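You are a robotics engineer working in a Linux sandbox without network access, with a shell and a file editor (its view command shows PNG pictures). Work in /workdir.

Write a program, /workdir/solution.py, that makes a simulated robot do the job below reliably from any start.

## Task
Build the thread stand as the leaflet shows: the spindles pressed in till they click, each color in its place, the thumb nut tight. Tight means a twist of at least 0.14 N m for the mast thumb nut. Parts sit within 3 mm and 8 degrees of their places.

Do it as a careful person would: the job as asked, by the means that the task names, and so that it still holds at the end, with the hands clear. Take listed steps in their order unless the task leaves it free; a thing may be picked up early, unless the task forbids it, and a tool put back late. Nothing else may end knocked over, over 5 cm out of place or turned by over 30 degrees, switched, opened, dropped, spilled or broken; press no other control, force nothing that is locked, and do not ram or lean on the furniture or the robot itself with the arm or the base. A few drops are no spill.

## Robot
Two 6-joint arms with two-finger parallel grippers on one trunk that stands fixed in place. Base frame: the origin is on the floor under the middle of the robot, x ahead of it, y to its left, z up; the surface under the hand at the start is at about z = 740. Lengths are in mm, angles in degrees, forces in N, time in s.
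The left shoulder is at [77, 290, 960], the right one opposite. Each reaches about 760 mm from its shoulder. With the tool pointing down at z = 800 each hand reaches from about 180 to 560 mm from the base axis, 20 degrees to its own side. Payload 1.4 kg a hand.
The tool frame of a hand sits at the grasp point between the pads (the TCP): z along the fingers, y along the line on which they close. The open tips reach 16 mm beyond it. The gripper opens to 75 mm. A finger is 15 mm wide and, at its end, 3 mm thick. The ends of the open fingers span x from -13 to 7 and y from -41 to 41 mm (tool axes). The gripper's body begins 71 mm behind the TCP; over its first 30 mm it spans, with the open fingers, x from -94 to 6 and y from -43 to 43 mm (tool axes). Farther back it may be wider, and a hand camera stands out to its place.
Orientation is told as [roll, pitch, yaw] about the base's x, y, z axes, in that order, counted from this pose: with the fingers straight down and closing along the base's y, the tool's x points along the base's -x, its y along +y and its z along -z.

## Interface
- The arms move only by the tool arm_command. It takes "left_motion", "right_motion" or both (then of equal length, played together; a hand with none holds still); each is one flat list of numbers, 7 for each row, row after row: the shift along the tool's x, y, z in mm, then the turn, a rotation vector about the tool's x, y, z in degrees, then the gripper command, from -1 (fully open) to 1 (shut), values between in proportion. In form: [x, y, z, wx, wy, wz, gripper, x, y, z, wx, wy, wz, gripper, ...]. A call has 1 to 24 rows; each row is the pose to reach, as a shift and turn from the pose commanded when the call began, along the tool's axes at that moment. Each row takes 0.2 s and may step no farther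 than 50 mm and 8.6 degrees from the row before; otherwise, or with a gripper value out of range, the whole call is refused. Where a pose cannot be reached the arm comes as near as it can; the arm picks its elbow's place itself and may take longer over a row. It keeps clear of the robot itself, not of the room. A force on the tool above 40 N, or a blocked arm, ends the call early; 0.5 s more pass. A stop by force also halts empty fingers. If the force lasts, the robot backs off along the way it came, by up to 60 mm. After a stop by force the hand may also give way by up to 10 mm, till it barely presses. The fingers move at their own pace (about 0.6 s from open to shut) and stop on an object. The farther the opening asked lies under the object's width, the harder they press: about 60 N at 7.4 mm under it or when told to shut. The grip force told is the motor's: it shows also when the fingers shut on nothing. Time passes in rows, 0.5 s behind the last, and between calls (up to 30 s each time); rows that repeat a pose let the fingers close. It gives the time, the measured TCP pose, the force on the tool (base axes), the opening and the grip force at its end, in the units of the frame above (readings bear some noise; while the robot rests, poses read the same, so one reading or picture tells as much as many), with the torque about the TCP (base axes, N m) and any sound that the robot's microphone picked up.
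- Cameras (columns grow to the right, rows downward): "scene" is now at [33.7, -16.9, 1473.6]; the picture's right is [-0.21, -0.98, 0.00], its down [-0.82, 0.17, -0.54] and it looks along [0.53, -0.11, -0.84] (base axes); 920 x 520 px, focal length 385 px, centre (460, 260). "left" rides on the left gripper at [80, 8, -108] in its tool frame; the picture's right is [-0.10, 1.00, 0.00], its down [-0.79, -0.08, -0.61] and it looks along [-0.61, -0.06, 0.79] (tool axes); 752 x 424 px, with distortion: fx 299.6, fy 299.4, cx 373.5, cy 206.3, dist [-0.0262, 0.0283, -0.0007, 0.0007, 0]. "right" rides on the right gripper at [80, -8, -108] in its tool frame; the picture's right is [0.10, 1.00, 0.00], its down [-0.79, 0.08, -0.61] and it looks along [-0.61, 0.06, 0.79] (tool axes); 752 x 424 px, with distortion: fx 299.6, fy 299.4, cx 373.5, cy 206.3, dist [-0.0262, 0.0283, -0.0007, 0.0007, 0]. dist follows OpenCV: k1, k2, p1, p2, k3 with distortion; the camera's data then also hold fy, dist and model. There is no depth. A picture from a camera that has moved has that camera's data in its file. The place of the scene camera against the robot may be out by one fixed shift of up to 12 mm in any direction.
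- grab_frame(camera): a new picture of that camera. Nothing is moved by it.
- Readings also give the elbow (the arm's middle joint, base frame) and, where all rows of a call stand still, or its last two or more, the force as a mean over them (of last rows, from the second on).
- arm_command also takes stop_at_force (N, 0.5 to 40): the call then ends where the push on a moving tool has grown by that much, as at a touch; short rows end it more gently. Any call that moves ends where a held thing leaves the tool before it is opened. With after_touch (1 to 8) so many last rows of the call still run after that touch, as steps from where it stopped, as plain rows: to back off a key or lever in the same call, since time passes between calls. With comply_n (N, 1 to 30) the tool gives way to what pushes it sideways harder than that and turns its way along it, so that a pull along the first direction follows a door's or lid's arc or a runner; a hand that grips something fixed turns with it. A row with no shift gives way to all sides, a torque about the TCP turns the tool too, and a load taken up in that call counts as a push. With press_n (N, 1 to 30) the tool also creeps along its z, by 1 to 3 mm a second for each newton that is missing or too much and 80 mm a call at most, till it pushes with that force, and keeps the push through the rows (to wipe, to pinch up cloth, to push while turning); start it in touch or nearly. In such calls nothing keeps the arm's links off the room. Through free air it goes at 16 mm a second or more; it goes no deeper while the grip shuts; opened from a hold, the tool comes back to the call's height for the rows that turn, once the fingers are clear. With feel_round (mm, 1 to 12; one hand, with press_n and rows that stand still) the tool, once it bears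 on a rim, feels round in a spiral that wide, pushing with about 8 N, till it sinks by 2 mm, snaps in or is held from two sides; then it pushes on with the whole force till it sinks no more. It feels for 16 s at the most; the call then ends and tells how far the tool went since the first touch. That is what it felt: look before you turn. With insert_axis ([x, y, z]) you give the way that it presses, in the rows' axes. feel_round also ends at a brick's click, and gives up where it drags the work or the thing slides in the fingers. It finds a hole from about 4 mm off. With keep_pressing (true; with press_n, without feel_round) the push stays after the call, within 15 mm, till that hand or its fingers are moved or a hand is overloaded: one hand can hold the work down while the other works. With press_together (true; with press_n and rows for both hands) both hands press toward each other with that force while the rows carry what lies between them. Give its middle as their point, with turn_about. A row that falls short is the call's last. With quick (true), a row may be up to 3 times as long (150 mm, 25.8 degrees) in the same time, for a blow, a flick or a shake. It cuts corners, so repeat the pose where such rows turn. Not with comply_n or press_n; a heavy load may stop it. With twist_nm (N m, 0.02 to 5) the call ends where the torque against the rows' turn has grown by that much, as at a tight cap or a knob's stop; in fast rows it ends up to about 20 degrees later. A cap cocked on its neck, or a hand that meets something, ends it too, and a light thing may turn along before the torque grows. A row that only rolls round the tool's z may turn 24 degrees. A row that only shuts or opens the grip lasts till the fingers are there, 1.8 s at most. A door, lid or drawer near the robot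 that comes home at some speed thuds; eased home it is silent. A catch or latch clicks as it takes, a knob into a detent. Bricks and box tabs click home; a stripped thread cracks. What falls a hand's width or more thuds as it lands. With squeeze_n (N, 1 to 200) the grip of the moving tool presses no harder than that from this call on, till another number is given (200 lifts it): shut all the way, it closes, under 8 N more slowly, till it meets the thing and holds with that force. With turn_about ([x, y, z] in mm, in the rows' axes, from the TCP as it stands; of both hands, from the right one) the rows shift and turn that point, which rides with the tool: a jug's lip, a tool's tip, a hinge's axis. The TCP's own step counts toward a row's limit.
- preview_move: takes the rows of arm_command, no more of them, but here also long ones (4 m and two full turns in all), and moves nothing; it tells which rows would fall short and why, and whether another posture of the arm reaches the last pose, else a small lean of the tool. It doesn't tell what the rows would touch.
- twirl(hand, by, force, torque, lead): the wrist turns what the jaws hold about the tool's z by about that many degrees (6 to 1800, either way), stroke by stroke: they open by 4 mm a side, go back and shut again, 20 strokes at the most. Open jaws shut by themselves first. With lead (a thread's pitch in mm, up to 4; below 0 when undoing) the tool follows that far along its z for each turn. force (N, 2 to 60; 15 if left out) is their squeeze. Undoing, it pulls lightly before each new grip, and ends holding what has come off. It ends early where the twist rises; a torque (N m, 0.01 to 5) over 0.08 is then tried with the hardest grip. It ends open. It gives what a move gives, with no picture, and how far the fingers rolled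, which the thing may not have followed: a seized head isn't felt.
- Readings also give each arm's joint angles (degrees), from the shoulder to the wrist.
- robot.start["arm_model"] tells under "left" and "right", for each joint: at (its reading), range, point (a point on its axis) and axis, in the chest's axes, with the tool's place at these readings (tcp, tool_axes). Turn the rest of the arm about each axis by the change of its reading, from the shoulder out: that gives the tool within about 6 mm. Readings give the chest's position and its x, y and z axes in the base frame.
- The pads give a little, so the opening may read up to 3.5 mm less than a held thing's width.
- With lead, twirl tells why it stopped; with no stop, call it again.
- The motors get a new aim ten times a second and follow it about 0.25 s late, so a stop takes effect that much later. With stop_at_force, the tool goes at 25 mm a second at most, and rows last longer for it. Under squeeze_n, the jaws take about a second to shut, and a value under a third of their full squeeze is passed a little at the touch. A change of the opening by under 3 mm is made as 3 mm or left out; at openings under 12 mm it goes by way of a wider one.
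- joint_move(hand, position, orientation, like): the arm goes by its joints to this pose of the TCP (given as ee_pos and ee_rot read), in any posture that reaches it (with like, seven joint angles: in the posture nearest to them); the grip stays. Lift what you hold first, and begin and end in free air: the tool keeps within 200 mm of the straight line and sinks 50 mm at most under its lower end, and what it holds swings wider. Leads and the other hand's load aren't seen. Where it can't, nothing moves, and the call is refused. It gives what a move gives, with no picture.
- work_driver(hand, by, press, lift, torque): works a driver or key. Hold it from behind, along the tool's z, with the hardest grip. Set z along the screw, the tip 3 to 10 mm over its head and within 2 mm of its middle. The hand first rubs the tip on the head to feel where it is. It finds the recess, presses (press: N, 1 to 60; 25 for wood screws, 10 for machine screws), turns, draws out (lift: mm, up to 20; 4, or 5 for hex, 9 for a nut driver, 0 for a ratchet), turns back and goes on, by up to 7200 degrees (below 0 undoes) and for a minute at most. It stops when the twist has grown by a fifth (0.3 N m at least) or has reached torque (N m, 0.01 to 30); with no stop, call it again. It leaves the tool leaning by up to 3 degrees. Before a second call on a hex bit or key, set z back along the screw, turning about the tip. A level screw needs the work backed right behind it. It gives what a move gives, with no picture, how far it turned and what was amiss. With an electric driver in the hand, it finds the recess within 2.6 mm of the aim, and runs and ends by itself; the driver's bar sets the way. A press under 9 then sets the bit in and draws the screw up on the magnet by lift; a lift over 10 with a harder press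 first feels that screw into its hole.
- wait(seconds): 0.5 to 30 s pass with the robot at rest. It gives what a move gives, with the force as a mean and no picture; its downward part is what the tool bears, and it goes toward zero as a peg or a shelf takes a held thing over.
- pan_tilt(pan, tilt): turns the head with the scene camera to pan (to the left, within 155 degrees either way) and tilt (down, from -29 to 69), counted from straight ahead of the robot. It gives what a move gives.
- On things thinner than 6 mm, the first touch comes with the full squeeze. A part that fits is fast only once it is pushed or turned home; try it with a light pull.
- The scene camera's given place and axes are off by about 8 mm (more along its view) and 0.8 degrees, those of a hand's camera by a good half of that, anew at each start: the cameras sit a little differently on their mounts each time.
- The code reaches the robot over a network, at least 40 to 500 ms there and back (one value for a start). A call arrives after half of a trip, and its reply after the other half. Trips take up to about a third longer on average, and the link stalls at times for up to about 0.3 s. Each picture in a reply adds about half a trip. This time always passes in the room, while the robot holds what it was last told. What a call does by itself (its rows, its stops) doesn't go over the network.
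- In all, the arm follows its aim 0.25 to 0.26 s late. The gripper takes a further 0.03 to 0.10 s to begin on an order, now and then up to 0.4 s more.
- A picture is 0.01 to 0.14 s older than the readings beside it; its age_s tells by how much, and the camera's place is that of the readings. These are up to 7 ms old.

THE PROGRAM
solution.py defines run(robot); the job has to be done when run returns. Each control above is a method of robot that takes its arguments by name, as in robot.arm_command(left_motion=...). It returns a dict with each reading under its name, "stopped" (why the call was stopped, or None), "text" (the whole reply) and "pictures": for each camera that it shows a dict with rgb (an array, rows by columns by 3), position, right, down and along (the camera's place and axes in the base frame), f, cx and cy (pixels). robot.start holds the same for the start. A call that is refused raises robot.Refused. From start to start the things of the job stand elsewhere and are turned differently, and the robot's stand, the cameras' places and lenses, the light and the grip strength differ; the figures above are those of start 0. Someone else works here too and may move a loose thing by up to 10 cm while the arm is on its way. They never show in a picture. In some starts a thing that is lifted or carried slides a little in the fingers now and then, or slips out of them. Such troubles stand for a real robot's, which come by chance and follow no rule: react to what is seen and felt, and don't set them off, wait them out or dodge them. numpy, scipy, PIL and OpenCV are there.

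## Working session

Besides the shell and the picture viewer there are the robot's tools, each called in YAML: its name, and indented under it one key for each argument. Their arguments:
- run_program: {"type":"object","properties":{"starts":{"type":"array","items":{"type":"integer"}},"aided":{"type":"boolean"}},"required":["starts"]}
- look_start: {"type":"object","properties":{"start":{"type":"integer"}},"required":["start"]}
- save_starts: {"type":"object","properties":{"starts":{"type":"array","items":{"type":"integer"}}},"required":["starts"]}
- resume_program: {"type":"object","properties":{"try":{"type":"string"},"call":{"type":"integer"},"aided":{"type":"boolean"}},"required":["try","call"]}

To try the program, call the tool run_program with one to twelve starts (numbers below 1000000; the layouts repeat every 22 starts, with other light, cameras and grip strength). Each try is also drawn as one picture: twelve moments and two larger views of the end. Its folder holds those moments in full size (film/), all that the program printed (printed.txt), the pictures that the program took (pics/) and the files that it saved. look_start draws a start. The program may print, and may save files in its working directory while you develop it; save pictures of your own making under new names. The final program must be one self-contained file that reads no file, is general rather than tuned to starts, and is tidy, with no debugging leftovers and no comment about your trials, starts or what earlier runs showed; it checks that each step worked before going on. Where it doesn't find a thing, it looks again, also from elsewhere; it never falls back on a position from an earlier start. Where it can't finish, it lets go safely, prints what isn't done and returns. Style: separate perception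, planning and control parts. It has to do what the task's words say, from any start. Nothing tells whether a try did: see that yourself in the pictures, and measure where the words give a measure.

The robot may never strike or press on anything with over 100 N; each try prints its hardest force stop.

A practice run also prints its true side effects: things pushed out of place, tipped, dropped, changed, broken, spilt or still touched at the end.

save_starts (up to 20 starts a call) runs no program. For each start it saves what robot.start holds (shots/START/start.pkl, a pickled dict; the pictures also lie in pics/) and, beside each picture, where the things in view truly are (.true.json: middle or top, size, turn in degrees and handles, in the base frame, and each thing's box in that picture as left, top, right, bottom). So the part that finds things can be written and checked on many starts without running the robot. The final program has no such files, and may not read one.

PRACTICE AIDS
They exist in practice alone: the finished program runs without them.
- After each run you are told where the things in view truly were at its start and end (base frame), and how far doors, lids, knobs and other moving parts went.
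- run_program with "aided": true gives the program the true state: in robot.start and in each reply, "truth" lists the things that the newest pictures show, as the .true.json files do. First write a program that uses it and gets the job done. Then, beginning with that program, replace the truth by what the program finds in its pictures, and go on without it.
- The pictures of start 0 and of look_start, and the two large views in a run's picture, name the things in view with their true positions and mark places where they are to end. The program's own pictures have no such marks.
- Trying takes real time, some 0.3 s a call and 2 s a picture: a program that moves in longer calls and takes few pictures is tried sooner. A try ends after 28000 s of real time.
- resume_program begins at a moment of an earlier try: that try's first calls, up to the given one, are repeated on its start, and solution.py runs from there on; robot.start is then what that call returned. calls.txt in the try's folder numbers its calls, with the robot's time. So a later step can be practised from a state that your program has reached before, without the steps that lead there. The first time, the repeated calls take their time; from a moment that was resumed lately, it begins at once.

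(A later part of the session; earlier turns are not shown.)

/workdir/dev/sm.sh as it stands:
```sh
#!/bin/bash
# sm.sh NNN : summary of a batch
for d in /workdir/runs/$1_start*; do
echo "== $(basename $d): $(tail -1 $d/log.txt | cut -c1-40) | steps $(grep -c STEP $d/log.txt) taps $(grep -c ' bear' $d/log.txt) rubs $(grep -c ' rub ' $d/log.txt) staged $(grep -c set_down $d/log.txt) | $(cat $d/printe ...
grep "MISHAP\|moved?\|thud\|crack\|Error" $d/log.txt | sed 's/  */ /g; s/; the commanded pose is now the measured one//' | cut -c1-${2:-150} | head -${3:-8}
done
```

run_program:
  starts: [80,81,83,86,87,88,89,94]
  aided: true

```text
start 80: the program ran to its end; ended at 1939 s after 868 calls; force stops 0; side effects: none; picture: runs/041_start80/film.png
truly, at the start (base frame, mm): cone holder middle [519.0, 179.0, 765.0], turned 6.0 degrees; red thread cone middle [531.0, -505.0, 774.0], turned 171.0 degrees; cone holder middle [698.0, 59.0, 762.0], turned 148.0 degrees; yellow thread cone middle [481.0, -272.0, 780.0], turned -172.0 degrees; cone holder middle [563.0, 103.0, 765.0], turned 12.0 degrees; blue thread cone middle [398.0, -271.0, 769.0], turned -174.0 degrees; square mast middle [638.0, 64.0, 765.0], turned 45.0 degrees; guide bar middle [627.0, -320.0, 763.0], turned -90.0 degrees; wound bobbin middle [375.0, -192.0, 746.0], turned -2.0 degrees; spindle middle [473.0, 132.0, 797.0], turned -90.0 degrees; spindle middle [473.0, 90.0, 797.0], turned -90.0 degrees; spindle middle [473.0, 48.0, 797.0], turned -90.0 degrees; mast thumb nut middle [414.0, -404.0, 754.0], turned 93.0 degrees; jar sealer middle [365.0, 680.0, 970.0], turned 0.0 degrees; thread stand base middle [504.0, -120.0, 771.0], turned -90.0 degrees; jar sealer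 pump middle [435.0, 700.0, 996.0], slid to -0.0 (shut 0.0, open 40.0)
truly, at the end (base frame, mm): cone holder middle [478.0, -45.0, 788.0], turned -18.0 degrees; red thread cone middle [478.0, -45.0, 807.0], turned -104.0 degrees; cone holder middle [478.0, -195.0, 788.0], turned 123.0 degrees; yellow thread cone middle [478.0, -120.0, 807.0], turned -141.0 degrees; cone holder middle [478.0, -120.0, 788.0], turned 0.0 degrees; blue thread cone middle [478.0, -195.0, 807.0], turned -163.0 degrees; square mast middle [542.0, -120.0, 866.0], turned -2.0 degrees; guide bar middle [511.0, -121.0, 955.0], turned -88.0 degrees; wound bobbin middle [542.0, -200.0, 779.0], turned -11.0 degrees; spindle middle [478.0, -45.0, 799.0], turned -122.0 degrees; spindle middle [478.0, -120.0, 799.0], turned -98.0 degrees; spindle middle [478.0, -195.0, 799.0], turned -122.0 degrees; mast thumb nut middle [542.0, -120.0, 966.0], turned -81.0 degrees; jar sealer head middle [320.0, 671.0, 1027.0], slid to 0.2 (shut 0.0, open 36.0); jar sealer middle [365.0, 680.0, 970.0], turned 0.0 degrees; jar sealer pump middle [435.0, 700.0, 996.0], slid to -0.0 (shut 0.0, open 40.0)
truly, parts that move: jar sealer pump slides from 0 (shut) to 40 (open) mm: -0 at the start, -0 to -0 on the way, -0 at the end; jar sealer head slides from 0 (shut) to 36 (open) mm: 0.2 at the start, 0.2 to 0.2 on the way, 0.2 at the end
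The thread stand is built.

start 81: the program ran to its end; ended at 1813 s after 790 calls; force stops 0; side effects: none; picture: runs/041_start81/film.png
truly, at the start (base frame, mm): cone holder middle [682.0, 164.0, 765.0], turned -101.0 degrees; red thread cone middle [375.0, -219.0, 769.0], turned -3.0 degrees; cone holder middle [434.0, 201.0, 765.0], turned -65.0 degrees; cone holder middle [558.0, 277.0, 754.0], turned -163.0 degrees; blue thread cone middle [381.0, -317.0, 769.0], turned -16.0 degrees; square mast middle [638.0, 64.0, 765.0], turned 45.0 degrees; guide bar middle [627.0, -320.0, 763.0], turned -90.0 degrees; wound bobbin middle [370.0, -69.0, 746.0], turned -37.0 degrees; spindle middle [473.0, 132.0, 797.0], turned -90.0 degrees; spindle middle [473.0, 90.0, 797.0], turned -90.0 degrees; spindle middle [473.0, 48.0, 797.0], turned -90.0 degrees; mast thumb nut middle [465.0, -319.0, 758.0], turned -148.0 degrees; jar sealer middle [365.0, 680.0, 970.0], turned 0.0 degrees; thread stand base middle [504.0, -120.0, 771.0], turned -90.0 degrees; jar sealer pump middle [435.0, 700.0, 996.0], slid to -0.0 (shut 0.0, open 40.0); canning lid middle [580.0, 580.0, 951.0], turned -10.0 degrees
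truly, at the end (base frame, mm): cone holder middle [477.0, -195.0, 788.0], turned -131.0 degrees; red thread cone middle [478.0, -45.0, 807.0], turned 17.0 degrees; cone holder middle [478.0, -120.0, 788.0], turned -86.0 degrees; yellow thread cone middle [477.0, -121.0, 807.0], turned 10.0 degrees; cone holder middle [478.0, -45.0, 788.0], turned 146.0 degrees; blue thread cone middle [476.0, -195.0, 807.0], turned 3.0 degrees; square mast middle [542.0, -121.0, 866.0], turned -1.0 degrees; guide bar middle [511.0, -121.0, 955.0], turned -90.0 degrees; wound bobbin middle [541.0, -201.0, 779.0], turned -77.0 degrees; spindle middle [479.0, -45.0, 799.0], turned -122.0 degrees; spindle middle [478.0, -120.0, 799.0], turned -100.0 degrees; spindle middle [477.0, -195.0, 799.0], turned -123.0 degrees; mast thumb nut middle [542.0, -121.0, 966.0], turned 135.0 degrees; jar sealer middle [365.0, 680.0, 970.0], turned 0.0 degrees; canning lid middle [580.0, 580.0, 951.0], turned -10.0 degrees; new plum jam jar middle [580.0, 580.0, 896.0], turned -10.0 degrees
truly, parts that move: jar sealer pump slides from 0 (shut) to 40 (open) mm: -0 at the start, -0 to -0 on the way, -0 at the end; jar sealer head slides from 0 (shut) to 36 (open) mm: 0.2 at the start, 0.2 to 0.2 on the way, 0.2 at the end
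The thread stand is built.

start 83: the program ran to its end; ended at 1718 s after 718 calls; force stops 0; side effects: none; picture: runs/041_start83/film.png
truly, at the start (base frame, mm): cone holder middle [533.0, 242.0, 765.0], turned -118.0 degrees; red thread cone middle [378.0, 123.0, 769.0], turned -127.0 degrees; cone holder middle [710.0, 224.0, 754.0], turned 53.0 degrees; yellow thread cone middle [547.0, -259.0, 780.0], turned 79.0 degrees; cone holder middle [417.0, 233.0, 762.0], turned 55.0 degrees; blue thread cone middle [466.0, -191.0, 780.0], turned 82.0 degrees; square mast middle [638.0, 264.0, 765.0], turned 44.0 degrees; guide bar middle [627.0, -120.0, 763.0], turned -90.0 degrees; wound bobbin middle [628.0, 105.0, 757.0], turned -90.0 degrees; spindle middle [473.0, 332.0, 797.0], turned -90.0 degrees; spindle middle [473.0, 290.0, 797.0], turned -90.0 degrees; spindle middle [473.0, 248.0, 797.0], turned -90.0 degrees; mast thumb nut middle [401.0, -34.0, 747.0], turned -148.0 degrees; thread stand base middle [505.0, 80.0, 771.0], turned -90.0 degrees; thread stand parts board middle [558.0, 80.0, 753.0], turned -90.0 degrees; jar sealer middle [365.0, 880.0, 970.0], turned 0.0 degrees
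truly, at the end (base frame, mm): cone holder middle [478.0, 155.0, 788.0], turned -128.0 degrees; red thread cone middle [479.0, 156.0, 807.0], turned -118.0 degrees; cone holder middle [477.0, 6.0, 788.0], turned 33.0 degrees; yellow thread cone middle [478.0, 79.0, 807.0], turned 101.0 degrees; cone holder middle [477.0, 80.0, 788.0], turned 91.0 degrees; blue thread cone middle [476.0, 6.0, 807.0], turned 102.0 degrees; square mast middle [541.0, 80.0, 866.0], turned -1.0 degrees; guide bar middle [510.0, 81.0, 955.0], turned -92.0 degrees; wound bobbin middle [541.0, 0.0, 779.0], turned -91.0 degrees; spindle middle [478.0, 155.0, 799.0], turned -110.0 degrees; spindle middle [477.0, 80.0, 799.0], turned -109.0 degrees; spindle middle [477.0, 5.0, 799.0], turned -119.0 degrees; mast thumb nut middle [541.0, 80.0, 966.0], turned 109.0 degrees
The thread stand is built.

start 86: the program ran to its end; ended at 1620 s after 743 calls; force stops 0; side effects: none; picture: runs/041_start86/film.png
truly, at the start (base frame, mm): cone holder middle [683.0, 125.0, 754.0], turned -2.0 degrees; red thread cone middle [382.0, -398.0, 780.0], turned 149.0 degrees; cone holder middle [586.0, 283.0, 765.0], turned 175.0 degrees; yellow thread cone middle [349.0, -203.0, 769.0], turned 85.0 degrees; cone holder middle [420.0, 267.0, 765.0], turned -51.0 degrees; blue thread cone middle [402.0, -287.0, 780.0], turned 139.0 degrees; square mast middle [588.0, 115.0, 765.0], turned 43.0 degrees; guide bar middle [577.0, -270.0, 763.0], turned -90.0 degrees; wound bobbin middle [369.0, -57.0, 751.0], turned -161.0 degrees; spindle middle [423.0, 182.0, 797.0], turned -90.0 degrees; spindle middle [423.0, 140.0, 797.0], turned -90.0 degrees; spindle middle [423.0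, 98.0, 797.0], turned -90.0 degrees; mast thumb nut middle [578.0, -115.0, 758.0], turned -90.0 degrees; jar sealer middle [315.0, 730.0, 970.0], turned 0.0 degrees; jar sealer pump middle [385.0, 750.0, 996.0], slid to -0.0 (shut 0.0, open 40.0); canning lid middle [530.0, 630.0, 951.0], turned -10.0 degrees
truly, at the end (base frame, mm): cone holder middle [426.0, -144.0, 788.0], turned -12.0 degrees; red thread cone middle [426.0, 5.0, 807.0], turned -141.0 degrees; cone holder middle [427.0, 5.0, 788.0], turned 136.0 degrees; yellow thread cone middle [426.0, -69.0, 807.0], turned 75.0 degrees; cone holder middle [426.0, -69.0, 788.0], turned -130.0 degrees; blue thread cone middle [425.0, -144.0, 807.0], turned 173.0 degrees; square mast middle [491.0, -70.0, 866.0], turned -89.0 degrees; guide bar middle [460.0, -70.0, 955.0], turned -89.0 degrees; wound bobbin middle [490.0, -149.0, 779.0], turned 79.0 degrees; spindle middle [427.0, 6.0, 799.0], turned -129.0 degrees; spindle middle [427.0, -69.0, 799.0], turned -99.0 degrees; spindle middle [427.0, -144.0, 799.0], turned -120.0 degrees; mast thumb nut middle [491.0, -70.0, 966.0], turned 115.0 degrees; jar sealer head middle [270.0, 721.0, 1027.0], slid to 0.2 (shut 0.0, open 36.0); jar sealer middle [315.0, 730.0, 970.0], turned 0.0 degrees; canning lid middle [530.0, 630.0, 951.0], turned -10.0 degrees
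truly, parts that move: jar sealer pump slides from 0 (shut) to 40 (open) mm: -0 at the start, -0 to -0 on the way, -0 at the end; jar sealer head slides from 0 (shut) to 36 (open) mm: 0.2 at the start, 0.2 to 0.2 on the way, 0.2 at the end
The thread stand is built.

start 87: the program ran to its end; ended at 1961 s after 821 calls; force stops 0; side effects: none; picture: runs/041_start87/film.png
truly, at the start (base frame, mm): cone holder middle [705.0, 193.0, 760.0], turned 0.0 degrees; red thread cone middle [371.0, -291.0, 759.0], turned 69.0 degrees; cone holder middle [561.0, 269.0, 765.0], turned -134.0 degrees; yellow thread cone middle [380.0, -228.0, 759.0], turned 74.0 degrees; cone holder middle [748.0, -134.0, 754.0], turned 38.0 degrees; blue thread cone middle [464.0, -476.0, 769.0], turned 166.0 degrees; square mast middle [638.0, 114.0, 765.0], turned 46.0 degrees; guide bar middle [627.0, -270.0, 763.0], turned -90.0 degrees; wound bobbin middle [361.0, -197.0, 746.0], turned -42.0 degrees; spindle middle [473.0, 182.0, 797.0], turned -90.0 degrees; spindle middle [473.0, 140.0, 797.0], turned -90.0 degrees; spindle middle [473.0, 98.0, 797.0], turned -90.0 degrees; mast thumb nut middle [383.0, 19.0, 747.0], turned -62.0 degrees; thread stand base middle [504.0, -70.0, 771.0], turned -90.0 degrees; thread stand parts board middle [558.0, -70.0, 753.0], turned -90.0 degrees; yellow t-shirt middle [660.0, -556.0, 768.0], its own corners (two of the hem, then the upper outer ends) [[597.0, -538.0, 742.0], [625.0, -625.0, 742.0], [656.0, -652.0, 741.0], [616.0, -474.0, 741.0]], the middle of its top edge [759.0, -577.0, 742.0], 20% lying open
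truly, at the end (base frame, mm): cone holder middle [473.0, -70.0, 788.0], turned -32.0 degrees; red thread cone middle [476.0, 4.0, 807.0], turned 117.0 degrees; cone holder middle [477.0, 5.0, 788.0], turned -164.0 degrees; yellow thread cone middle [472.0, -70.0, 807.0], turned 52.0 degrees; cone holder middle [470.0, -145.0, 788.0], turned 35.0 degrees; blue thread cone middle [469.0, -144.0, 807.0], turned -146.0 degrees; square mast middle [538.0, -74.0, 866.0], turned -6.0 degrees; guide bar middle [507.0, -72.0, 955.0], turned -94.0 degrees; wound bobbin middle [533.0, -154.0, 779.0], turned -136.0 degrees; spindle middle [478.0, 5.0, 799.0], turned -123.0 degrees; spindle middle [474.0, -70.0, 799.0], turned -101.0 degrees; spindle middle [470.0, -145.0, 799.0], turned -114.0 degrees; mast thumb nut middle [538.0, -74.0, 966.0], turned 171.0 degrees; jar sealer middle [365.0, 730.0, 970.0], turned 0.0 degrees; canning lid middle [580.0, 630.0, 951.0], turned -10.0 degrees; new plum jam jar middle [580.0, 630.0, 896.0], turned -10.0 degrees
truly, parts that move: jar sealer head slides from 0 (shut) to 36 (open) mm: 0.2 at the start, 0.2 to 0.2 on the way, 0.2 at the end; jar sealer pump slides from 0 (shut) to 40 (open) mm: -0 at the start, -0 to -0 on the way, -0 at the end
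The thread stand is built.

start 88: the program ran to its end; ended at 1628 s after 781 calls; force stops 0; side effects: none; picture: runs/041_start88/film.png
truly, at the start (base frame, mm): cone holder middle [429.0, 156.0, 765.0], turned 86.0 degrees; red thread cone middle [458.0, -424.0, 780.0], turned -68.0 degrees; cone holder middle [594.0, 181.0, 765.0], turned 82.0 degrees; yellow thread cone middle [384.0, -219.0, 769.0], turned 152.0 degrees; cone holder middle [729.0, 49.0, 754.0], turned -88.0 degrees; blue thread cone middle [490.0, -502.0, 769.0], turned -67.0 degrees; square mast middle [638.0, 64.0, 765.0], turned 44.0 degrees; guide bar middle [627.0, -320.0, 763.0], turned -90.0 degrees; wound bobbin middle [628.0, -95.0, 757.0], turned -90.0 degrees; spindle middle [473.0, 132.0, 797.0], turned -90.0 degrees; spindle middle [473.0, 90.0, 797.0], turned -90.0 degrees; spindle middle [473.0, 48.0, 797.0], turned -90.0 degrees; mast thumb nut middle [533.0, -355.0, 758.0], turned -138.0 degrees; thread stand base middle [504.0, -120.0, 771.0], turned -90.0 degrees; thread stand parts board middle [558.0, -120.0, 753.0], turned -90.0 degrees
truly, at the end (base frame, mm): cone holder middle [478.0, -195.0, 788.0], turned 42.0 degrees; red thread cone middle [477.0, -44.0, 807.0], turned -8.0 degrees; cone holder middle [478.0, -120.0, 788.0], turned 62.0 degrees; yellow thread cone middle [479.0, -120.0, 807.0], turned 172.0 degrees; cone holder middle [478.0, -45.0, 788.0], turned -109.0 degrees; blue thread cone middle [479.0, -195.0, 807.0], turned -28.0 degrees; square mast middle [542.0, -120.0, 866.0], turned -90.0 degrees; guide bar middle [512.0, -120.0, 955.0], turned -89.0 degrees; wound bobbin middle [542.0, -200.0, 779.0],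 turned -99.0 degrees; spindle middle [478.0, -120.0, 799.0], turned -101.0 degrees; spindle middle [478.0, -195.0, 799.0], turned -122.0 degrees; mast thumb nut middle [542.0, -120.0, 966.0], turned 157.0 degrees; jar sealer head middle [320.0, 671.0, 1027.0], slid to 0.2 (shut 0.0, open 36.0); jar sealer middle [365.0, 680.0, 970.0], turned 0.0 degrees; jar sealer pump middle [435.0, 700.0, 996.0], slid to -0.0 (shut 0.0, open 40.0); canning lid middle [580.0, 580.0, 951.0], turned -10.0 degrees
truly, parts that move: jar sealer head slides from 0 (shut) to 36 (open) mm: 0.2 at the start, 0.2 to 0.2 on the way, 0.2 at the end; jar sealer pump slides from 0 (shut) to 40 (open) mm: -0 at the start, -0 to -0 on the way, -0 at the end
The thread stand is built.

start 89: the program ran to its end; ended at 2006 s after 884 calls; force stops 0; side effects: none; picture: runs/041_start89/film.png
truly, at the start (base frame, mm): cone holder middle [548.0, 371.0, 754.0], turned -76.0 degrees; red thread cone middle [450.0, -256.0, 769.0], turned -145.0 degrees; cone holder middle [573.0, 223.0, 765.0], turned 135.0 degrees; yellow thread cone middle [483.0, -364.0, 780.0], turned -15.0 degrees; cone holder middle [695.0, 317.0, 765.0], turned 121.0 degrees; blue thread cone middle [594.0, -220.0, 780.0], turned 43.0 degrees; square mast middle [688.0, 165.0, 765.0], turned 44.0 degrees; guide bar middle [677.0, -220.0, 763.0], turned -90.0 degrees; wound bobbin middle [468.0, -104.0, 751.0], turned -84.0 degrees; spindle middle [523.0, 232.0, 797.0], turned -90.0 degrees; spindle middle [523.0, 190.0, 797.0], turned -90.0 degrees; spindle middle [523.0, 148.0, 797.0], turned -90.0 degrees; mast thumb nut middle [424.0, 102.0, 747.0], turned 159.0 degrees; jar sealer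 head middle [370.0, 771.0, 1027.0], slid to 0.2 (shut 0.0, open 36.0); jar sealer middle [415.0, 780.0, 970.0], turned 0.0 degrees; jar sealer pump middle [485.0, 800.0, 996.0], slid to -0.0 (shut 0.0, open 40.0)
truly, at the end (base frame, mm): cone holder middle [528.0, 55.0, 788.0], turned -126.0 degrees; red thread cone middle [529.0, 54.0, 807.0], turned -106.0 degrees; cone holder middle [528.0, -95.0, 788.0], turned 103.0 degrees; yellow thread cone middle [528.0, -19.0, 807.0], turned 25.0 degrees; cone holder middle [528.0, -20.0, 788.0], turned 90.0 degrees; blue thread cone middle [528.0, -96.0, 807.0], turned 62.0 degrees; square mast middle [593.0, -20.0, 866.0], turned 1.0 degrees; guide bar middle [562.0, -18.0, 955.0], turned -93.0 degrees; wound bobbin middle [593.0, -100.0, 779.0], turned 24.0 degrees; spindle middle [529.0, -20.0, 799.0], turned -110.0 degrees; spindle middle [529.0, -95.0, 799.0], turned -110.0 degrees; mast thumb nut middle [593.0, -20.0, 966.0], turned 40.0 degrees; jar sealer middle [415.0, 780.0, 970.0], turned 0.0 degrees
truly, parts that move: jar sealer head slides from 0 (shut) to 36 (open) mm: 0.2 at the start, 0.2 to 0.2 on the way, 0.2 at the end; jar sealer pump slides from 0 (shut) to 40 (open) mm: -0 at the start, -0 to -0 on the way, -0 at the end
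The thread stand is built.

start 94: the program ran to its end; ended at 1794 s after 779 calls; force stops 0; side effects: none; picture: runs/041_start94/film.png
truly, at the start (base frame, mm): cone holder middle [530.0, 333.0, 754.0], turned -59.0 degrees; red thread cone middle [446.0, -230.0, 780.0], turned -99.0 degrees; cone holder middle [730.0, 30.0, 754.0], turned -30.0 degrees; yellow thread cone middle [384.0, -305.0, 759.0], turned -84.0 degrees; cone holder middle [727.0, 119.0, 754.0], turned 147.0 degrees; blue thread cone middle [524.0, -479.0, 759.0], turned 19.0 degrees; square mast middle [638.0, 114.0, 765.0], turned 44.0 degrees; guide bar middle [627.0, -270.0, 763.0], turned -90.0 degrees; wound bobbin middle [543.0, -216.0, 757.0], turned 169.0 degrees; spindle middle [473.0, 182.0, 797.0], turned -90.0 degrees; spindle middle [473.0, 140.0, 797.0], turned -90.0 degrees; spindle middle [473.0, 98.0, 797.0], turned -90.0 degrees; mast thumb nut middle [403.0, -78.0, 747.0], turned 16.0 degrees; thread stand base middle [504.0, -70.0, 771.0], turned -90.0 degrees; thread stand parts board middle [558.0, -70.0, 753.0], turned -90.0 degrees; yellow t-shirt middle [660.0, -556.0, 768.0], its own corners (two of the hem, then the upper outer ends) [[597.0, -538.0, 742.0], [625.0, -625.0, 742.0], [656.0, -652.0, 741.0], [616.0, -474.0, 741.0]], the middle of its top edge [759.0, -577.0, 742.0], 20% lying open
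truly, at the end (base frame, mm): cone holder middle [478.0, -71.0, 788.0], turned -93.0 degrees; red thread cone middle [478.0, 4.0, 807.0], turned -69.0 degrees; cone holder middle [478.0, 5.0, 788.0], turned -42.0 degrees; yellow thread cone middle [478.0, -72.0, 807.0], turned 54.0 degrees; cone holder middle [478.0, -145.0, 788.0], turned 138.0 degrees; blue thread cone middle [478.0, -145.0, 807.0], turned 25.0 degrees; square mast middle [543.0, -70.0, 866.0], turned -93.0 degrees; guide bar middle [512.0, -71.0, 955.0], turned -88.0 degrees; wound bobbin middle [542.0, -150.0, 779.0], turned 178.0 degrees; spindle middle [479.0, 5.0, 799.0], turned -119.0 degrees; spindle middle [479.0, -70.0, 799.0], turned -110.0 degrees; spindle middle [478.0, -145.0, 799.0], turned -122.0 degrees; mast thumb nut middle [543.0, -70.0, 966.0], turned -105.0 degrees; jar sealer middle [365.0, 730.0, 970.0], turned 0.0 degrees; canning lid middle [580.0, 630.0, 951.0], turned -10.0 degrees; new plum jam jar middle [580.0, 630.0, 896.0], turned -10.0 degrees
truly, parts that move: jar sealer pump slides from 0 (shut) to 40 (open) mm: -0 at the start, -0 to -0 on the way, -0 at the end; jar sealer head slides from 0 (shut) to 36 (open) mm: 0.2 at the start, 0.2 to 0.2 on the way, 0.2 at the end
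The thread stand is built.
```

```bash
cd /workdir && ls && wc -l src/*.py && dev/sm.sh 041 200 40
```

```text
dev
pics
runs
shots
solution.py
src
start0
tab.py
v
   141 src/a_geometry.py
    61 src/b_kinematics.py
   132 src/c_shapes.py
   253 src/c_things.py
   279 src/d_fitting.py
   115 src/e_calibration.py
   111 src/f_world.py
   374 src/g_planning.py
   229 src/h_control.py
   252 src/i_survey.py
   308 src/j_sight.py
   184 src/k_handling.py
   179 src/l_finding.py
   283 src/m_fitting_in.py
   197 src/n_job.py
  3098 total
== 041_start80: #868 END 1938.8 | steps 15 taps 16 rubs 0 staged 2 | The thread stand is built.
#57 moved? yellow cone
#83 moved? thumb nut
#99 MISHAP the fingers missed the cone holder @ take < move_aside
#103 moved? cone holder
#185 moved? cone holder
== 041_start81: #790 END 1812.9 | steps 15 taps 18 rubs 2 staged 0 | The thread stand is built.
== 041_start83: #718 END 1718.1 | steps 15 taps 16 rubs 1 staged 0 | The thread stand is built.
== 041_start86: #743 END 1620.4 | steps 15 taps 13 rubs 1 staged 0 | The thread stand is built.
#469 MISHAP the blue cone isn't where it was @ take < fetch < install
== 041_start87: #821 END 1960.5 | steps 15 taps 15 rubs 2 staged 5 | The thread stand is built.
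#93 moved? cone holder
#374 MISHAP the cone holder lies badly in the hand @ carry_over < line_up < enter < put_in < install
#375 MISHAP the cone holder lies badly in the hand @ carry_over < line_up < enter < put_in < install
#477 MISHAP the red cone slipped out of the right hand @ check_hold < play < must_play < follow < travel < set_down < fetch < install
== 041_start88: #781 END 1628.3 | steps 15 taps 15 rubs 2 staged 1 | The thread stand is built.
#85 moved? cone holder
== 041_start89: #884 END 2005.7 | steps 15 taps 19 rubs 2 staged 0 | The thread stand is built.
#212 MISHAP the mast doesn't sit in its place @ install
#321 moved? cone holder
== 041_start94: #779 END 1794.2 | steps 15 taps 23 rubs 2 staged 2 | The thread stand is built.
#94 moved? cone holder
```

```bash
cd /workdir && cat dev/build.py && cat src/n_job.py src/m_fitting_in.py
```

```text
"joins src/ into one self-contained file: build.py [out]"
import sys,glob,re,ast
HEAD='''"""Builds the thread stand as its leaflet shows.

The file goes from geometry and models through perception and planning to control; the job itself comes last.
"""
'''
imports,bodies=set(),[]
for f in sorted(glob.glob('/workdir/src/*.py')):
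    lines=[]
    for l in open(f).read().split('\n'):
        if re.match(r'(from|import) ',l):
            if not re.match(r'from ([a-z]_\w+|tracing) import',l): imports.add(l)
        elif not re.match(r'\s*trace\(',l): lines.append(l)
    bodies.append('\n'.join(lines).strip('\n'))
froms={}
for l in imports:
    if l.startswith('from'): m,n=re.match(r'from (\S+) import (.*)',l).groups();froms.setdefault(m,set()).update(n.split(', '))
every=sorted(l for l in imports if l.startswith('import'))+[f"from {m} import {', '.join(sorted(n))}" for m,n in sorted(froms.items())]
std=[l for l in every if not re.search('numpy|scipy|cv2',l)]
text=HEAD+'\n'+'\n'.join(std)+'\n\n'+'\n'.join(l for l in every if l not in std)+'\n\n'+'\n\n\n'.join(bodies)+'\n'
tree=ast.parse(text);names=[n.name for n in tree.body if isinstance(n,(ast.FunctionDef,ast.ClassDef))]
assert len(names)==len(set(names)),[n for n in names if names.count(n)>1]
defs=[n.name for n in ast.walk(tree) if isinstance(n,(ast.FunctionDef,ast.ClassDef))]+re.findall(r'^([A-Z_]+) =',text,re.M)
print('unused:',[n for n in set(defs) if not n.startswith('__') and n!='run' and len(re.findall(r'\b'+n+r'\b',text))<2])
assert 'trace' not in text
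open(sys.argv[1] if len(sys.argv)>1 else '/workdir/solution.py','w').write(text);print(text.count('\n'),'lines; longest',max(map(len,text.split('\n'))))
import numpy as np
from m_fitting_in import *
from tracing import trace

# ======================================================================== the job

ATTEMPTS = 14


class Job:
    """Builds the stand in the leaflet's order, and keeps a list of what is still to do."""

    def __init__(self, robot):
        self.link, self.world = Link(robot), World()
        self.world.arms = [Arm(self.link, "left"), Arm(self.link, "right")]
        self.to_do = ["bobbin", "mast", "spindles", "cone holders", "cones", "guide bar", "thumb nut"]
        self.awkward = []

    def run(self):
        world = self.world
        colours = self.get_ready()
        self.fit(BOBBIN, [Place(BOBBIN_SEAT)])
        mast, = self.fit(MAST, [Place(MAST_SEAT)])
        spindles = self.fit(SPINDLE, [Place(seat) for seat in SPINDLE_SEATS])
        holders = self.fit(HOLDER, [Place(at(0, 0, COLLAR), spindle) for spindle in spindles])
        self.fit(CONE, [Place(at(0, 0, FLANGE), holder) for holder in holders], colours)
        bar, = self.fit(BAR, [Place(at(0, 0, MAST_SHOULDER), mast)])
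        nut, = (part for part in world.parts if part.kind is NUT)
        self.persist(self.fasten, nut, Place(at(0, 0, BAR_THICKNESS + THREAD_START), bar))
        if abs(world.skew_of(bar) - 1) > 2.2:
            self.persist(centre_bar, world, bar, min(world.skew_of(bar) + 5.5, 1.5))
        self.to_do = [f"check of the {part.name}" for part in self.persist(unseen_parts, world)]
        if self.to_do:
            raise Mishap("not all parts show in their places")

    def get_ready(self):
        """Finds everything. Gives the cones' colours from left to right."""
        world = self.world
        for arm in world.arms:
            arm.jump(parking_reading(arm))
        colours = survey_room(self.link, world)
        loose = [*(Part(CONE, colour=colour) for colour in colours), Part(NUT), *(Part(HOLDER) for _ in range(3)), Part(BOBBIN)]
        world.parts = [Part(MAST, MAST_ON_BEARERS, 1.0), Part(BAR, BAR_ON_BEARERS, 1.0),
                       *(Part(SPINDLE, seat, 1.0) for seat in RACK_SEATS), *loose]
        view = clear_view(world)
        find_stand(world, view)
        spot_parts(world, view)
        for arm in world.arms:
            self.persist(calibrate, world, arm)
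        for part in sorted(world.placed(), key=lambda part: -part.middle[1]):
            if part.doubt > 2 and not self.persist(locate, world, part):
                part.lose()
        for part in loose:
            self.persist(make_sure_of, world, part)
        stand = [(shape, world.base @ T) for shape, T in FINISHED_STAND]
        self.awkward = [part for part in loose if part.kind is not BOBBIN and not stays_handy(world, part, stand)]
        trace("step", self, "ready")
        return colours

    def persist(self, action, *arguments):
        """Does the action, putting things right and trying again where it goes wrong."""
        for attempt in range(ATTEMPTS):
            try:
                if attempt:
                    self.recover(attempt)
                return action(*arguments)
            except (Mishap, ValueError) as mishap:  # a fit or a plan with nothing to go on raises the latter
                trace("mishap", self, mishap)
                last = mishap
        raise last

    def recover(self, attempt):
        """Draws the hands back and looks for the stand; a held part is put down if it has slid, else every other time."""
        world = self.world
        for arm in world.arms:
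            withdraw(world, arm)
        find_stand(world, clear_view(world))
        for arm in world.arms:
            if arm.held and (attempt % 2 == 0 or arm.has_slid):
                put_aside(world, arm, is_urgent=attempt > 2)

    def fit(self, kind, places, colours=None):
        """Puts a part of the kind at each of the places. Gives the parts."""
        parts = []
        for place, colour in zip(places, colours or [None] * len(places)):
            candidates = [part for part in self.world.parts if part.kind is kind and part.colour == colour and not part.place]
            part = min(candidates, key=lambda part: (part not in self.awkward, part.T is None, -part.whereabouts[1]))
            self.awkward = [other for other in self.awkward if other is not part and not self.persist(self.move_aside, other)]
            self.persist(self.install, part, place)
            parts.append(part)
            trace("step", self, part.name)
        self.to_do.pop(0)
        return parts

    def move_aside(self, part):
        """Moves a part to a free spot if a hand can get at it. Tells whether it could."""
        world = self.world
        if world.holder_of(part):
            put_aside(world, world.holder_of(part))
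            return True
        take_stock(world)
        bring_within_reach(world, part)
        transfer = plan_staging(world, part)
        trace("plan", part, transfer)
        if transfer:
            take(world, part, transfer)
            set_down(world, transfer.arm, transfer.goal)
        return transfer is not None

    def fetch(self, part, place):
        """Gets the part into a hand that can bring it to its place, by way of free spots if need be."""
        world = self.world
        for _ in range(7):
            bring_within_reach(world, part)
            goal, rise = world.pose_of(place), part.kind.entry + HOVER
            transfer = plan_transfer(world, part, goal, rise + 10)
            trace("plan", part, transfer)
            if transfer is None:
                self.make_room(part)
                continue
            if part.has_to_click and transfer.final and stands_in(world, part, place):
                return take(world, part, transfer, 0.0)
            is_threaded = norm(place_of(part.T - goal)[:2]) < 5
            take(world, part, transfer, max(rise - height_over(goal, part.T), 10) if is_threaded else LIFT)
            if transfer.final:
                return
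            set_down(world, transfer.arm, transfer.goal)
        raise Mishap(f"no hand can bring the {part.name} to its place")

    def make_room(self, part):
        """Moves a neighbour out of the way of a part that no hand can grip, or else pushes the part into the open."""
        neighbours = [other for other in self.world.placed(part) if other.kind.round and not other.place
                      and other.kind is not SPINDLE and norm(other.middle - part.middle) < 120]
        if any(self.move_aside(other) for other in sorted(neighbours, key=lambda other: norm(other.middle - part.middle))):
            return
        push = plan_push(self.world, part)
        if push is None:
            part.dead_ends.append(part.middle)
            part.lose()
            raise Mishap(f"no hand can get at the {part.name}")
        shove(self.world, part, push)

    def install(self, part, place):
        world = self.world
        if not world.holder_of(part):
            view = take_stock(world, part)
            if is_found_in_place(world, part, place) and not part.has_to_click:
                return world.seat(part, place)
            if part.T is not None and part.level and seems_moved(view, part):
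                part.doubt = 12.0
            self.fetch(part, place)
        arm = world.holder_of(part)
        put_in(world, arm, place)
        if not sits_in_place(world, [arm, other_arm(world, arm)], part, place):
            raise Mishap(f"the {part.name} doesn't sit in its place")
        if part.has_to_click:
            raise Mishap(f"the {part.name} hasn't clicked yet")
        world.seat(part, place)

    def fasten(self, nut, place):
        """Sets the nut on its thread, runs it down, and tightens it on the bar once that stands square."""
        world, bar = self.world, place.host
        if not nut.place:
            self.install(nut, place)
            trace("step", self, "nut on")
        screwing = Screwing(world, nut)
        screwing.approach()
        screwing.run_down(1.0)
        if abs(world.skew_of(bar) - 1) > 1.5:
            screwing.leave()
            centre_bar(world, bar, 1.5)
            screwing.approach()
        trace("step", self, "run down")
        screwing.tighten()
        screwing.leave()

    def finish(self):
        """Puts down what is still held, and takes the hands away."""
        for arm in self.world.arms:
            try:
                withdraw(self.world, arm)
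                if arm.held:
                    put_aside(self.world, arm)
                park(self.world, arm)
            except Exception as trouble:
                print(f"The {arm.name} hand couldn't be cleared: {trouble}.")


def run(robot):
    job = Job(robot)
    try:
        job.run()
        print("The thread stand is built.")
    except Exception as trouble:
        trace("mishap", job, trouble)
        print(f"Stopped: {trouble}. Not done: {', '.join(job.to_do)}.")
    job.finish()
import numpy as np
from l_finding import *
from tracing import trace

# ======================================================================== control: putting the parts together

SNUG, TIGHT = 0.11, 0.2  # N m


def measure_held(world, arm, place, looks, is_posted):
    """Corrects where the held part is over its place, by its hand's camera and by the other's from up to so many sides."""
    part, helper = arm.held, other_arm(world, arm)
    foot = apply(world.pose_of(place), (part.kind.entry + HOVER + part.shape.bounds[0][2]) * Z)
    sighting, tried = HeldSighting(world, arm), [foot - place_of(arm.tool @ arm.mount)]
    for look in range(looks):
        if look or not is_posted:
            is_moved = post_lookout(world, [helper], foot, subjects=[part, place.host], sights=tried, elevation=35.0, distance=180.0)
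            if look and not is_moved:
                break
        sighting.add_side_view(helper)
        tried = [*sighting.sights, foot - sighting.views[-1].eye]
        if sighting.doubt < 0.55:
            break
    sighting.conclude()
    check_grip(arm)
    trace("note", "measured", len(sighting.views), len(sighting.sights), round(sighting.doubt, 2))
    if looks > 1 and not sighting.sights:
        raise Mishap("the stand isn't where it was")


def line_up(world, arm, place):
    """Sets the held part right over its place. Gives the pose that it is to go down to."""
    part, hover, goal = arm.held, arm.held.kind.entry + HOVER, world.pose_of(place)
    if norm(place_of(part.T - raised(goal, hover))) > 15:
        carry_over(world, arm, goal, hover + 10)
    for attempt in range(4):
        measure_held(world, arm, place, 3 if attempt else 1, attempt > 0)
        goal = part.kind.like(world.pose_of(place), part.T)
        miss = difference(raised(goal, hover), part.T)
        trace("line_up", arm, part, miss, "")
        arm.settle(raised(goal, hover))
        if attempt and norm(miss[:2]) < 3.5 and norm(miss[3:]) < 2.5:
            break
    return goal


def holding_at(arm, goal, height):
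    """The tool's pose when the held part is so high over the goal."""
    return raised(goal, height) @ inverse(arm.in_hand)


def rubbing(arm, aim, force, radius, rounds):
    """Aims that press the held part down where this aim has it, and lead it round that place."""
    count = 8 * rounds + 1
    outward = np.minimum(np.linspace(0.6, 1, count), np.arange(count)[::-1])[:, None] * heading(45.0 * np.arange(count))
    return arm.loaded(shifted(aim, radius * outward), force * (0.4 * outward - Z))


def tap_in(arm, goal, entry):
    """Lowers the held part onto an opening, in the middle and then round it, till it goes in. Else it lifts it off."""
    kind = arm.held.kind
    if height_over(goal, arm.lead) < entry - 2.5:
        return True
    arm.settle(raised(goal, entry + HOVER))
    spots = [np.zeros(3)] * 3 + list(1.1 * heading(np.arange(5) * 144)) + list(2.2 * heading(30 + np.arange(7) * 154))
    way = (place_of(raised(goal, entry - 1.5)) - place_of(arm.lead)) * (0.7, 0.7, 1)
    touching = nudged(arm.aim, difference(arm.calibration.reading_for(shifted(arm.tool, way)), arm.reading))
    above = arm.aim
    for tap, spot in enumerate(spots):
        descent = nudged(above, np.outer(eased(norm(place_of(touching - above)) / 3), difference(touching, above)))
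        pressing = arm.loaded(touching, -kind.touch * np.outer((0.35, 0.7, 1), Z))
        arm.must_play(np.r_[[above], descent, pressing, rubbing(arm, touching, kind.touch, 1.0, min(tap, 1))])
        trace("bear", arm, goal)
        if height_over(goal, arm.lead) < entry - 2.5:
            return True
        landed = place_of(arm.lead) - place_of(raised(goal, height_over(goal, arm.lead)))
        touching = shifted(touching, 0.8 * (spot - landed))
        above = shifted(touching, 6 * Z)
    arm.glide(holding_at(arm, goal, kind.entry + HOVER), pace=3.0)
    return False


def slide_home(arm, goal):
    """Lowers a part that has entered till it sits. Tells whether it does, by the arm's readings."""
    arm.glide(holding_at(arm, goal, -1.5), pace=6.0)
    trace("slid", arm, goal)
    for firmness in (1.0, 1.5, 2.0, 2.5):
        height = height_over(goal, arm.lead)
        if height < 1.5:
            break
        centre = arm.calibration.reading_for(holding_at(arm, goal, height - 1))
        arm.must_play(rubbing(arm, centre, firmness * arm.held.kind.touch, firmness, 2))
        trace("rub", arm, goal)
    return height_over(goal, arm.lead) < 3.0 and norm(place_of(arm.lead - goal)[:2]) < 4


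def is_well_in(world, arm, place):
    """Whether the cameras show the held part so far in its place that it is safer let go than drawn out."""
    arm.relax()
    measure_held(world, arm, place, 1, True)
    miss = difference(arm.held.T, world.pose_of(place))
    trace("note", "well in?", miss)
    return norm(miss[:2]) < 4 and miss[2] < 0.6 * arm.held.kind.entries[-1]


def is_fast(arm):
    """Whether the held part stays down under a light pull."""
    start, low = arm.aim, arm.lead
    arm.must_play(arm.loaded(arm.reading, np.outer((0.5, 1, 1.5, 2, 2.5, 2.5), Z)))
    rise = height_over(low, arm.lead)
    trace("note", "pulled", rise)
    arm.nudge(difference(start, arm.aim), pace=4.0)
    return rise < 2.5


def click_in(arm, goal):
    """Pushes the held part down its axis, harder each time, till it clicks. Tells whether it went home."""
    shares = np.r_[eased(7), 1, 1, 1, 1 - eased(6)]
    for force in (24, 30, 35):
        if arm.link.has_heard_click:
            return True
        arm.play(arm.loaded(arm.reading, -np.outer(np.maximum(shares * force, 3), axis_of(goal))))
        trace("pressed", arm, goal)
    return arm.link.has_heard_click or is_fast(arm)


def enter(world, arm, place):
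    """Brings the held part into the mouth of its place. Gives the pose that it is to go down to.

    A cone's wide mouth needs no feeling for.
    """
    part = arm.held
    for _ in range(2):
        goal = line_up(world, arm, place)
        world.base_was_touched()
        if part.kind is CONE or all(tap_in(arm, goal, entry) for entry in part.kind.entries):
            return goal
    raise Mishap(f"the {part.name} doesn't go in")


def stands_in(world, part, place):
    """Whether the part is in line with its place, and some way in."""
    miss = difference(part.T, part.kind.like(world.pose_of(place), part.T))
    return norm(miss[:2]) < 5 and miss[2] < part.kind.entry - 2 and norm(miss[3:5]) < 20


def put_in(world, arm, place):
    """Fits the held part to its place and lets go.

    A hand that pressed a spindle from the side would shove the base; it only sets it in, to be taken anew from above.
    """
    part = arm.held
    arm.link.heard.clear()
    was_in = part.has_to_click and stands_in(world, part, place)
    goal = part.kind.like(world.pose_of(place), part.T) if was_in else enter(world, arm, place)
    if was_in or part.has_to_click and angle_between(axis_of(arm.tool), -Z) < 52:
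        world.base_was_touched()
        if not click_in(arm, goal):
            raise Mishap(f"the {part.name} doesn't click")
        part.has_to_click = False
    elif slide_home(arm, goal) or is_well_in(world, arm, place):
        part.has_to_click &= not arm.link.has_heard_click
    else:
        raise Mishap(f"the {part.name} sticks on its way in")
    let_go(arm)
    part.level, part.doubt = False, 12.0


def centre_bar(world, bar, skew):
    """Turns the bar within its play to this skew from the base, by shutting two fingers on one of its wires."""
    goal = pose(turn_about(Z, skew) @ axes_of(world.base), place_of(bar.T))
    plan = plan_pinch(world, bar, goal)
    if plan is None:
        raise Mishap("no hand can get at the guide bar's wires")
    arm, tool = plan
    park(world, other_arm(world, arm))
    arm.open_to(PINCH_OPENING)
    travel(world, arm, backed(tool, BACK_OFF))
    for distance in (20, 0):
        see_stand(world, arm)
        tool = shifted(tool, place_of(bar.T) - place_of(goal))
        goal = pose(axes_of(goal), place_of(bar.T))
        arm.glide(backed(tool, distance), pace=5.0)
    arm.settle(tool, across=0.8, along=3.0)
    arm.close(20)
    arm.open_to(PINCH_OPENING)
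    arm.glide(backed(tool, BACK_OFF), pace=6.0)
    see_stand(world, arm)
    trace("note", "bar", world.skew_of(bar))


class Screwing:
    """Turns the nut on its thread, stroke by stroke."""

    OPENING = 42.0

    def __init__(self, world, nut):
        self.world, self.nut, self.bar = world, nut, nut.place.host
        plan = plan_strokes(world, nut)
        if plan is None:
            raise Mishap("no hand can turn the thumb nut")
        self.arm, self.grip, self.first, self.last = plan
        self.angle = self.halfway = (self.first + self.last) / 2

    def _tools(self, angles):
        return pose(turn_about(Z, angles), place_of(self.nut.T)) @ self.grip.holding

    @property
    def gap(self):
        return height_over(self.bar.T, self.nut.T) - BAR_THICKNESS

    def look(self):
        """Corrects where the nut is; from halfway through a stroke if the bar hides it from here."""
        if see_stand(self.world, self.arm, self.nut):
            self.nut.place.offset = at(0, 0, BAR_THICKNESS + self.gap)
            trace("gap", self)
        elif self.angle != self.halfway:
            angle = self.angle
            self.swing(self.halfway)
            self.look()
            self.swing(angle)
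        else:
            self.world.unseat(self.nut)
            raise Mishap("the thumb nut doesn't show on the mast")

    def approach(self):
        """Brings the open fingers round the nut halfway through a stroke, where the arm has most room, and turns them back."""
        park(self.world, other_arm(self.world, self.arm))
        self.arm.open_to(self.OPENING)
        travel(self.world, self.arm, backed(self._tools(self.halfway), BACK_OFF))
        for distance in (20, 0):
            self.look()
            self.arm.glide(backed(self._tools(self.halfway), distance), pace=5.0)
        self.swing((self.halfway + self.first) / 2)
        self.look()
        self.swing(self.first)

    def swing(self, angle):
        angles = self.angle + (angle - self.angle) * eased(abs(angle - self.angle) / 6)
        self.arm.must_play(self.arm.calibration.reading_for(self._tools(angles)))
        self.angle = angle

    def leave(self):
        self.swing(self.halfway)
        self.arm.glide(backed(self.arm.tool, BACK_OFF), pace=6.0)

    def stroke(self, squeeze, torque, span):
        """Grips the nut, turns it by span degrees at most and goes back.

        Gives the angle at which it resisted with the torque; infinity if it didn't.
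        """
        arm, start = self.arm, self._tools(self.first)
        arm.settle(start, across=1.5, along=1.5, tries=3)
        angles = self.first + max(self.last - self.first, -span) * eased(13.3)
        aims = arm.calibration.reading_for(self._tools(angles))
        has_resisted = arm.close_and_twist(squeeze, aims, torque)
        trace("stroke", self, squeeze, has_resisted)
        if not self.grip.fits(arm.opening):
            raise Mishap("the fingers missed the thumb nut")
        reached = norm(difference(aims, arm.reading)[:, 3:]).argmin()
        arm.open_to(self.OPENING, aims[reached::-1])
        return self.first - angles[reached] if has_resisted else np.inf

    def run_down(self, gap):
        """Spins the nut with a light grip till it is within gap mm of the bar, or resists."""
        for _ in range(14):
            self.look()
            strokes = int(np.clip((self.gap - gap) / 0.5, 1, 4))
            if self.gap < gap or any(self.stroke(20, SNUG, 120) < 120 for _ in range(strokes)) and self.gap < 1.5:
                return
        raise Mishap("the thumb nut doesn't go down its thread")

    def tighten(self):
        """Turns the nut home, then on in short strokes till it stands fast against well over the twist that is asked for."""
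        for _ in range(10):
            if self.stroke(20, SNUG, 120) < 120:
                break
            self.look()
        for squeeze in (32, 32, 32, 38, 38, 44, 44, 50, 50, 60):
            self.look()
            if self.stroke(squeeze, TIGHT, 25) < 9:
                return self.look()
        raise Mishap("the thumb nut doesn't get tight")
```

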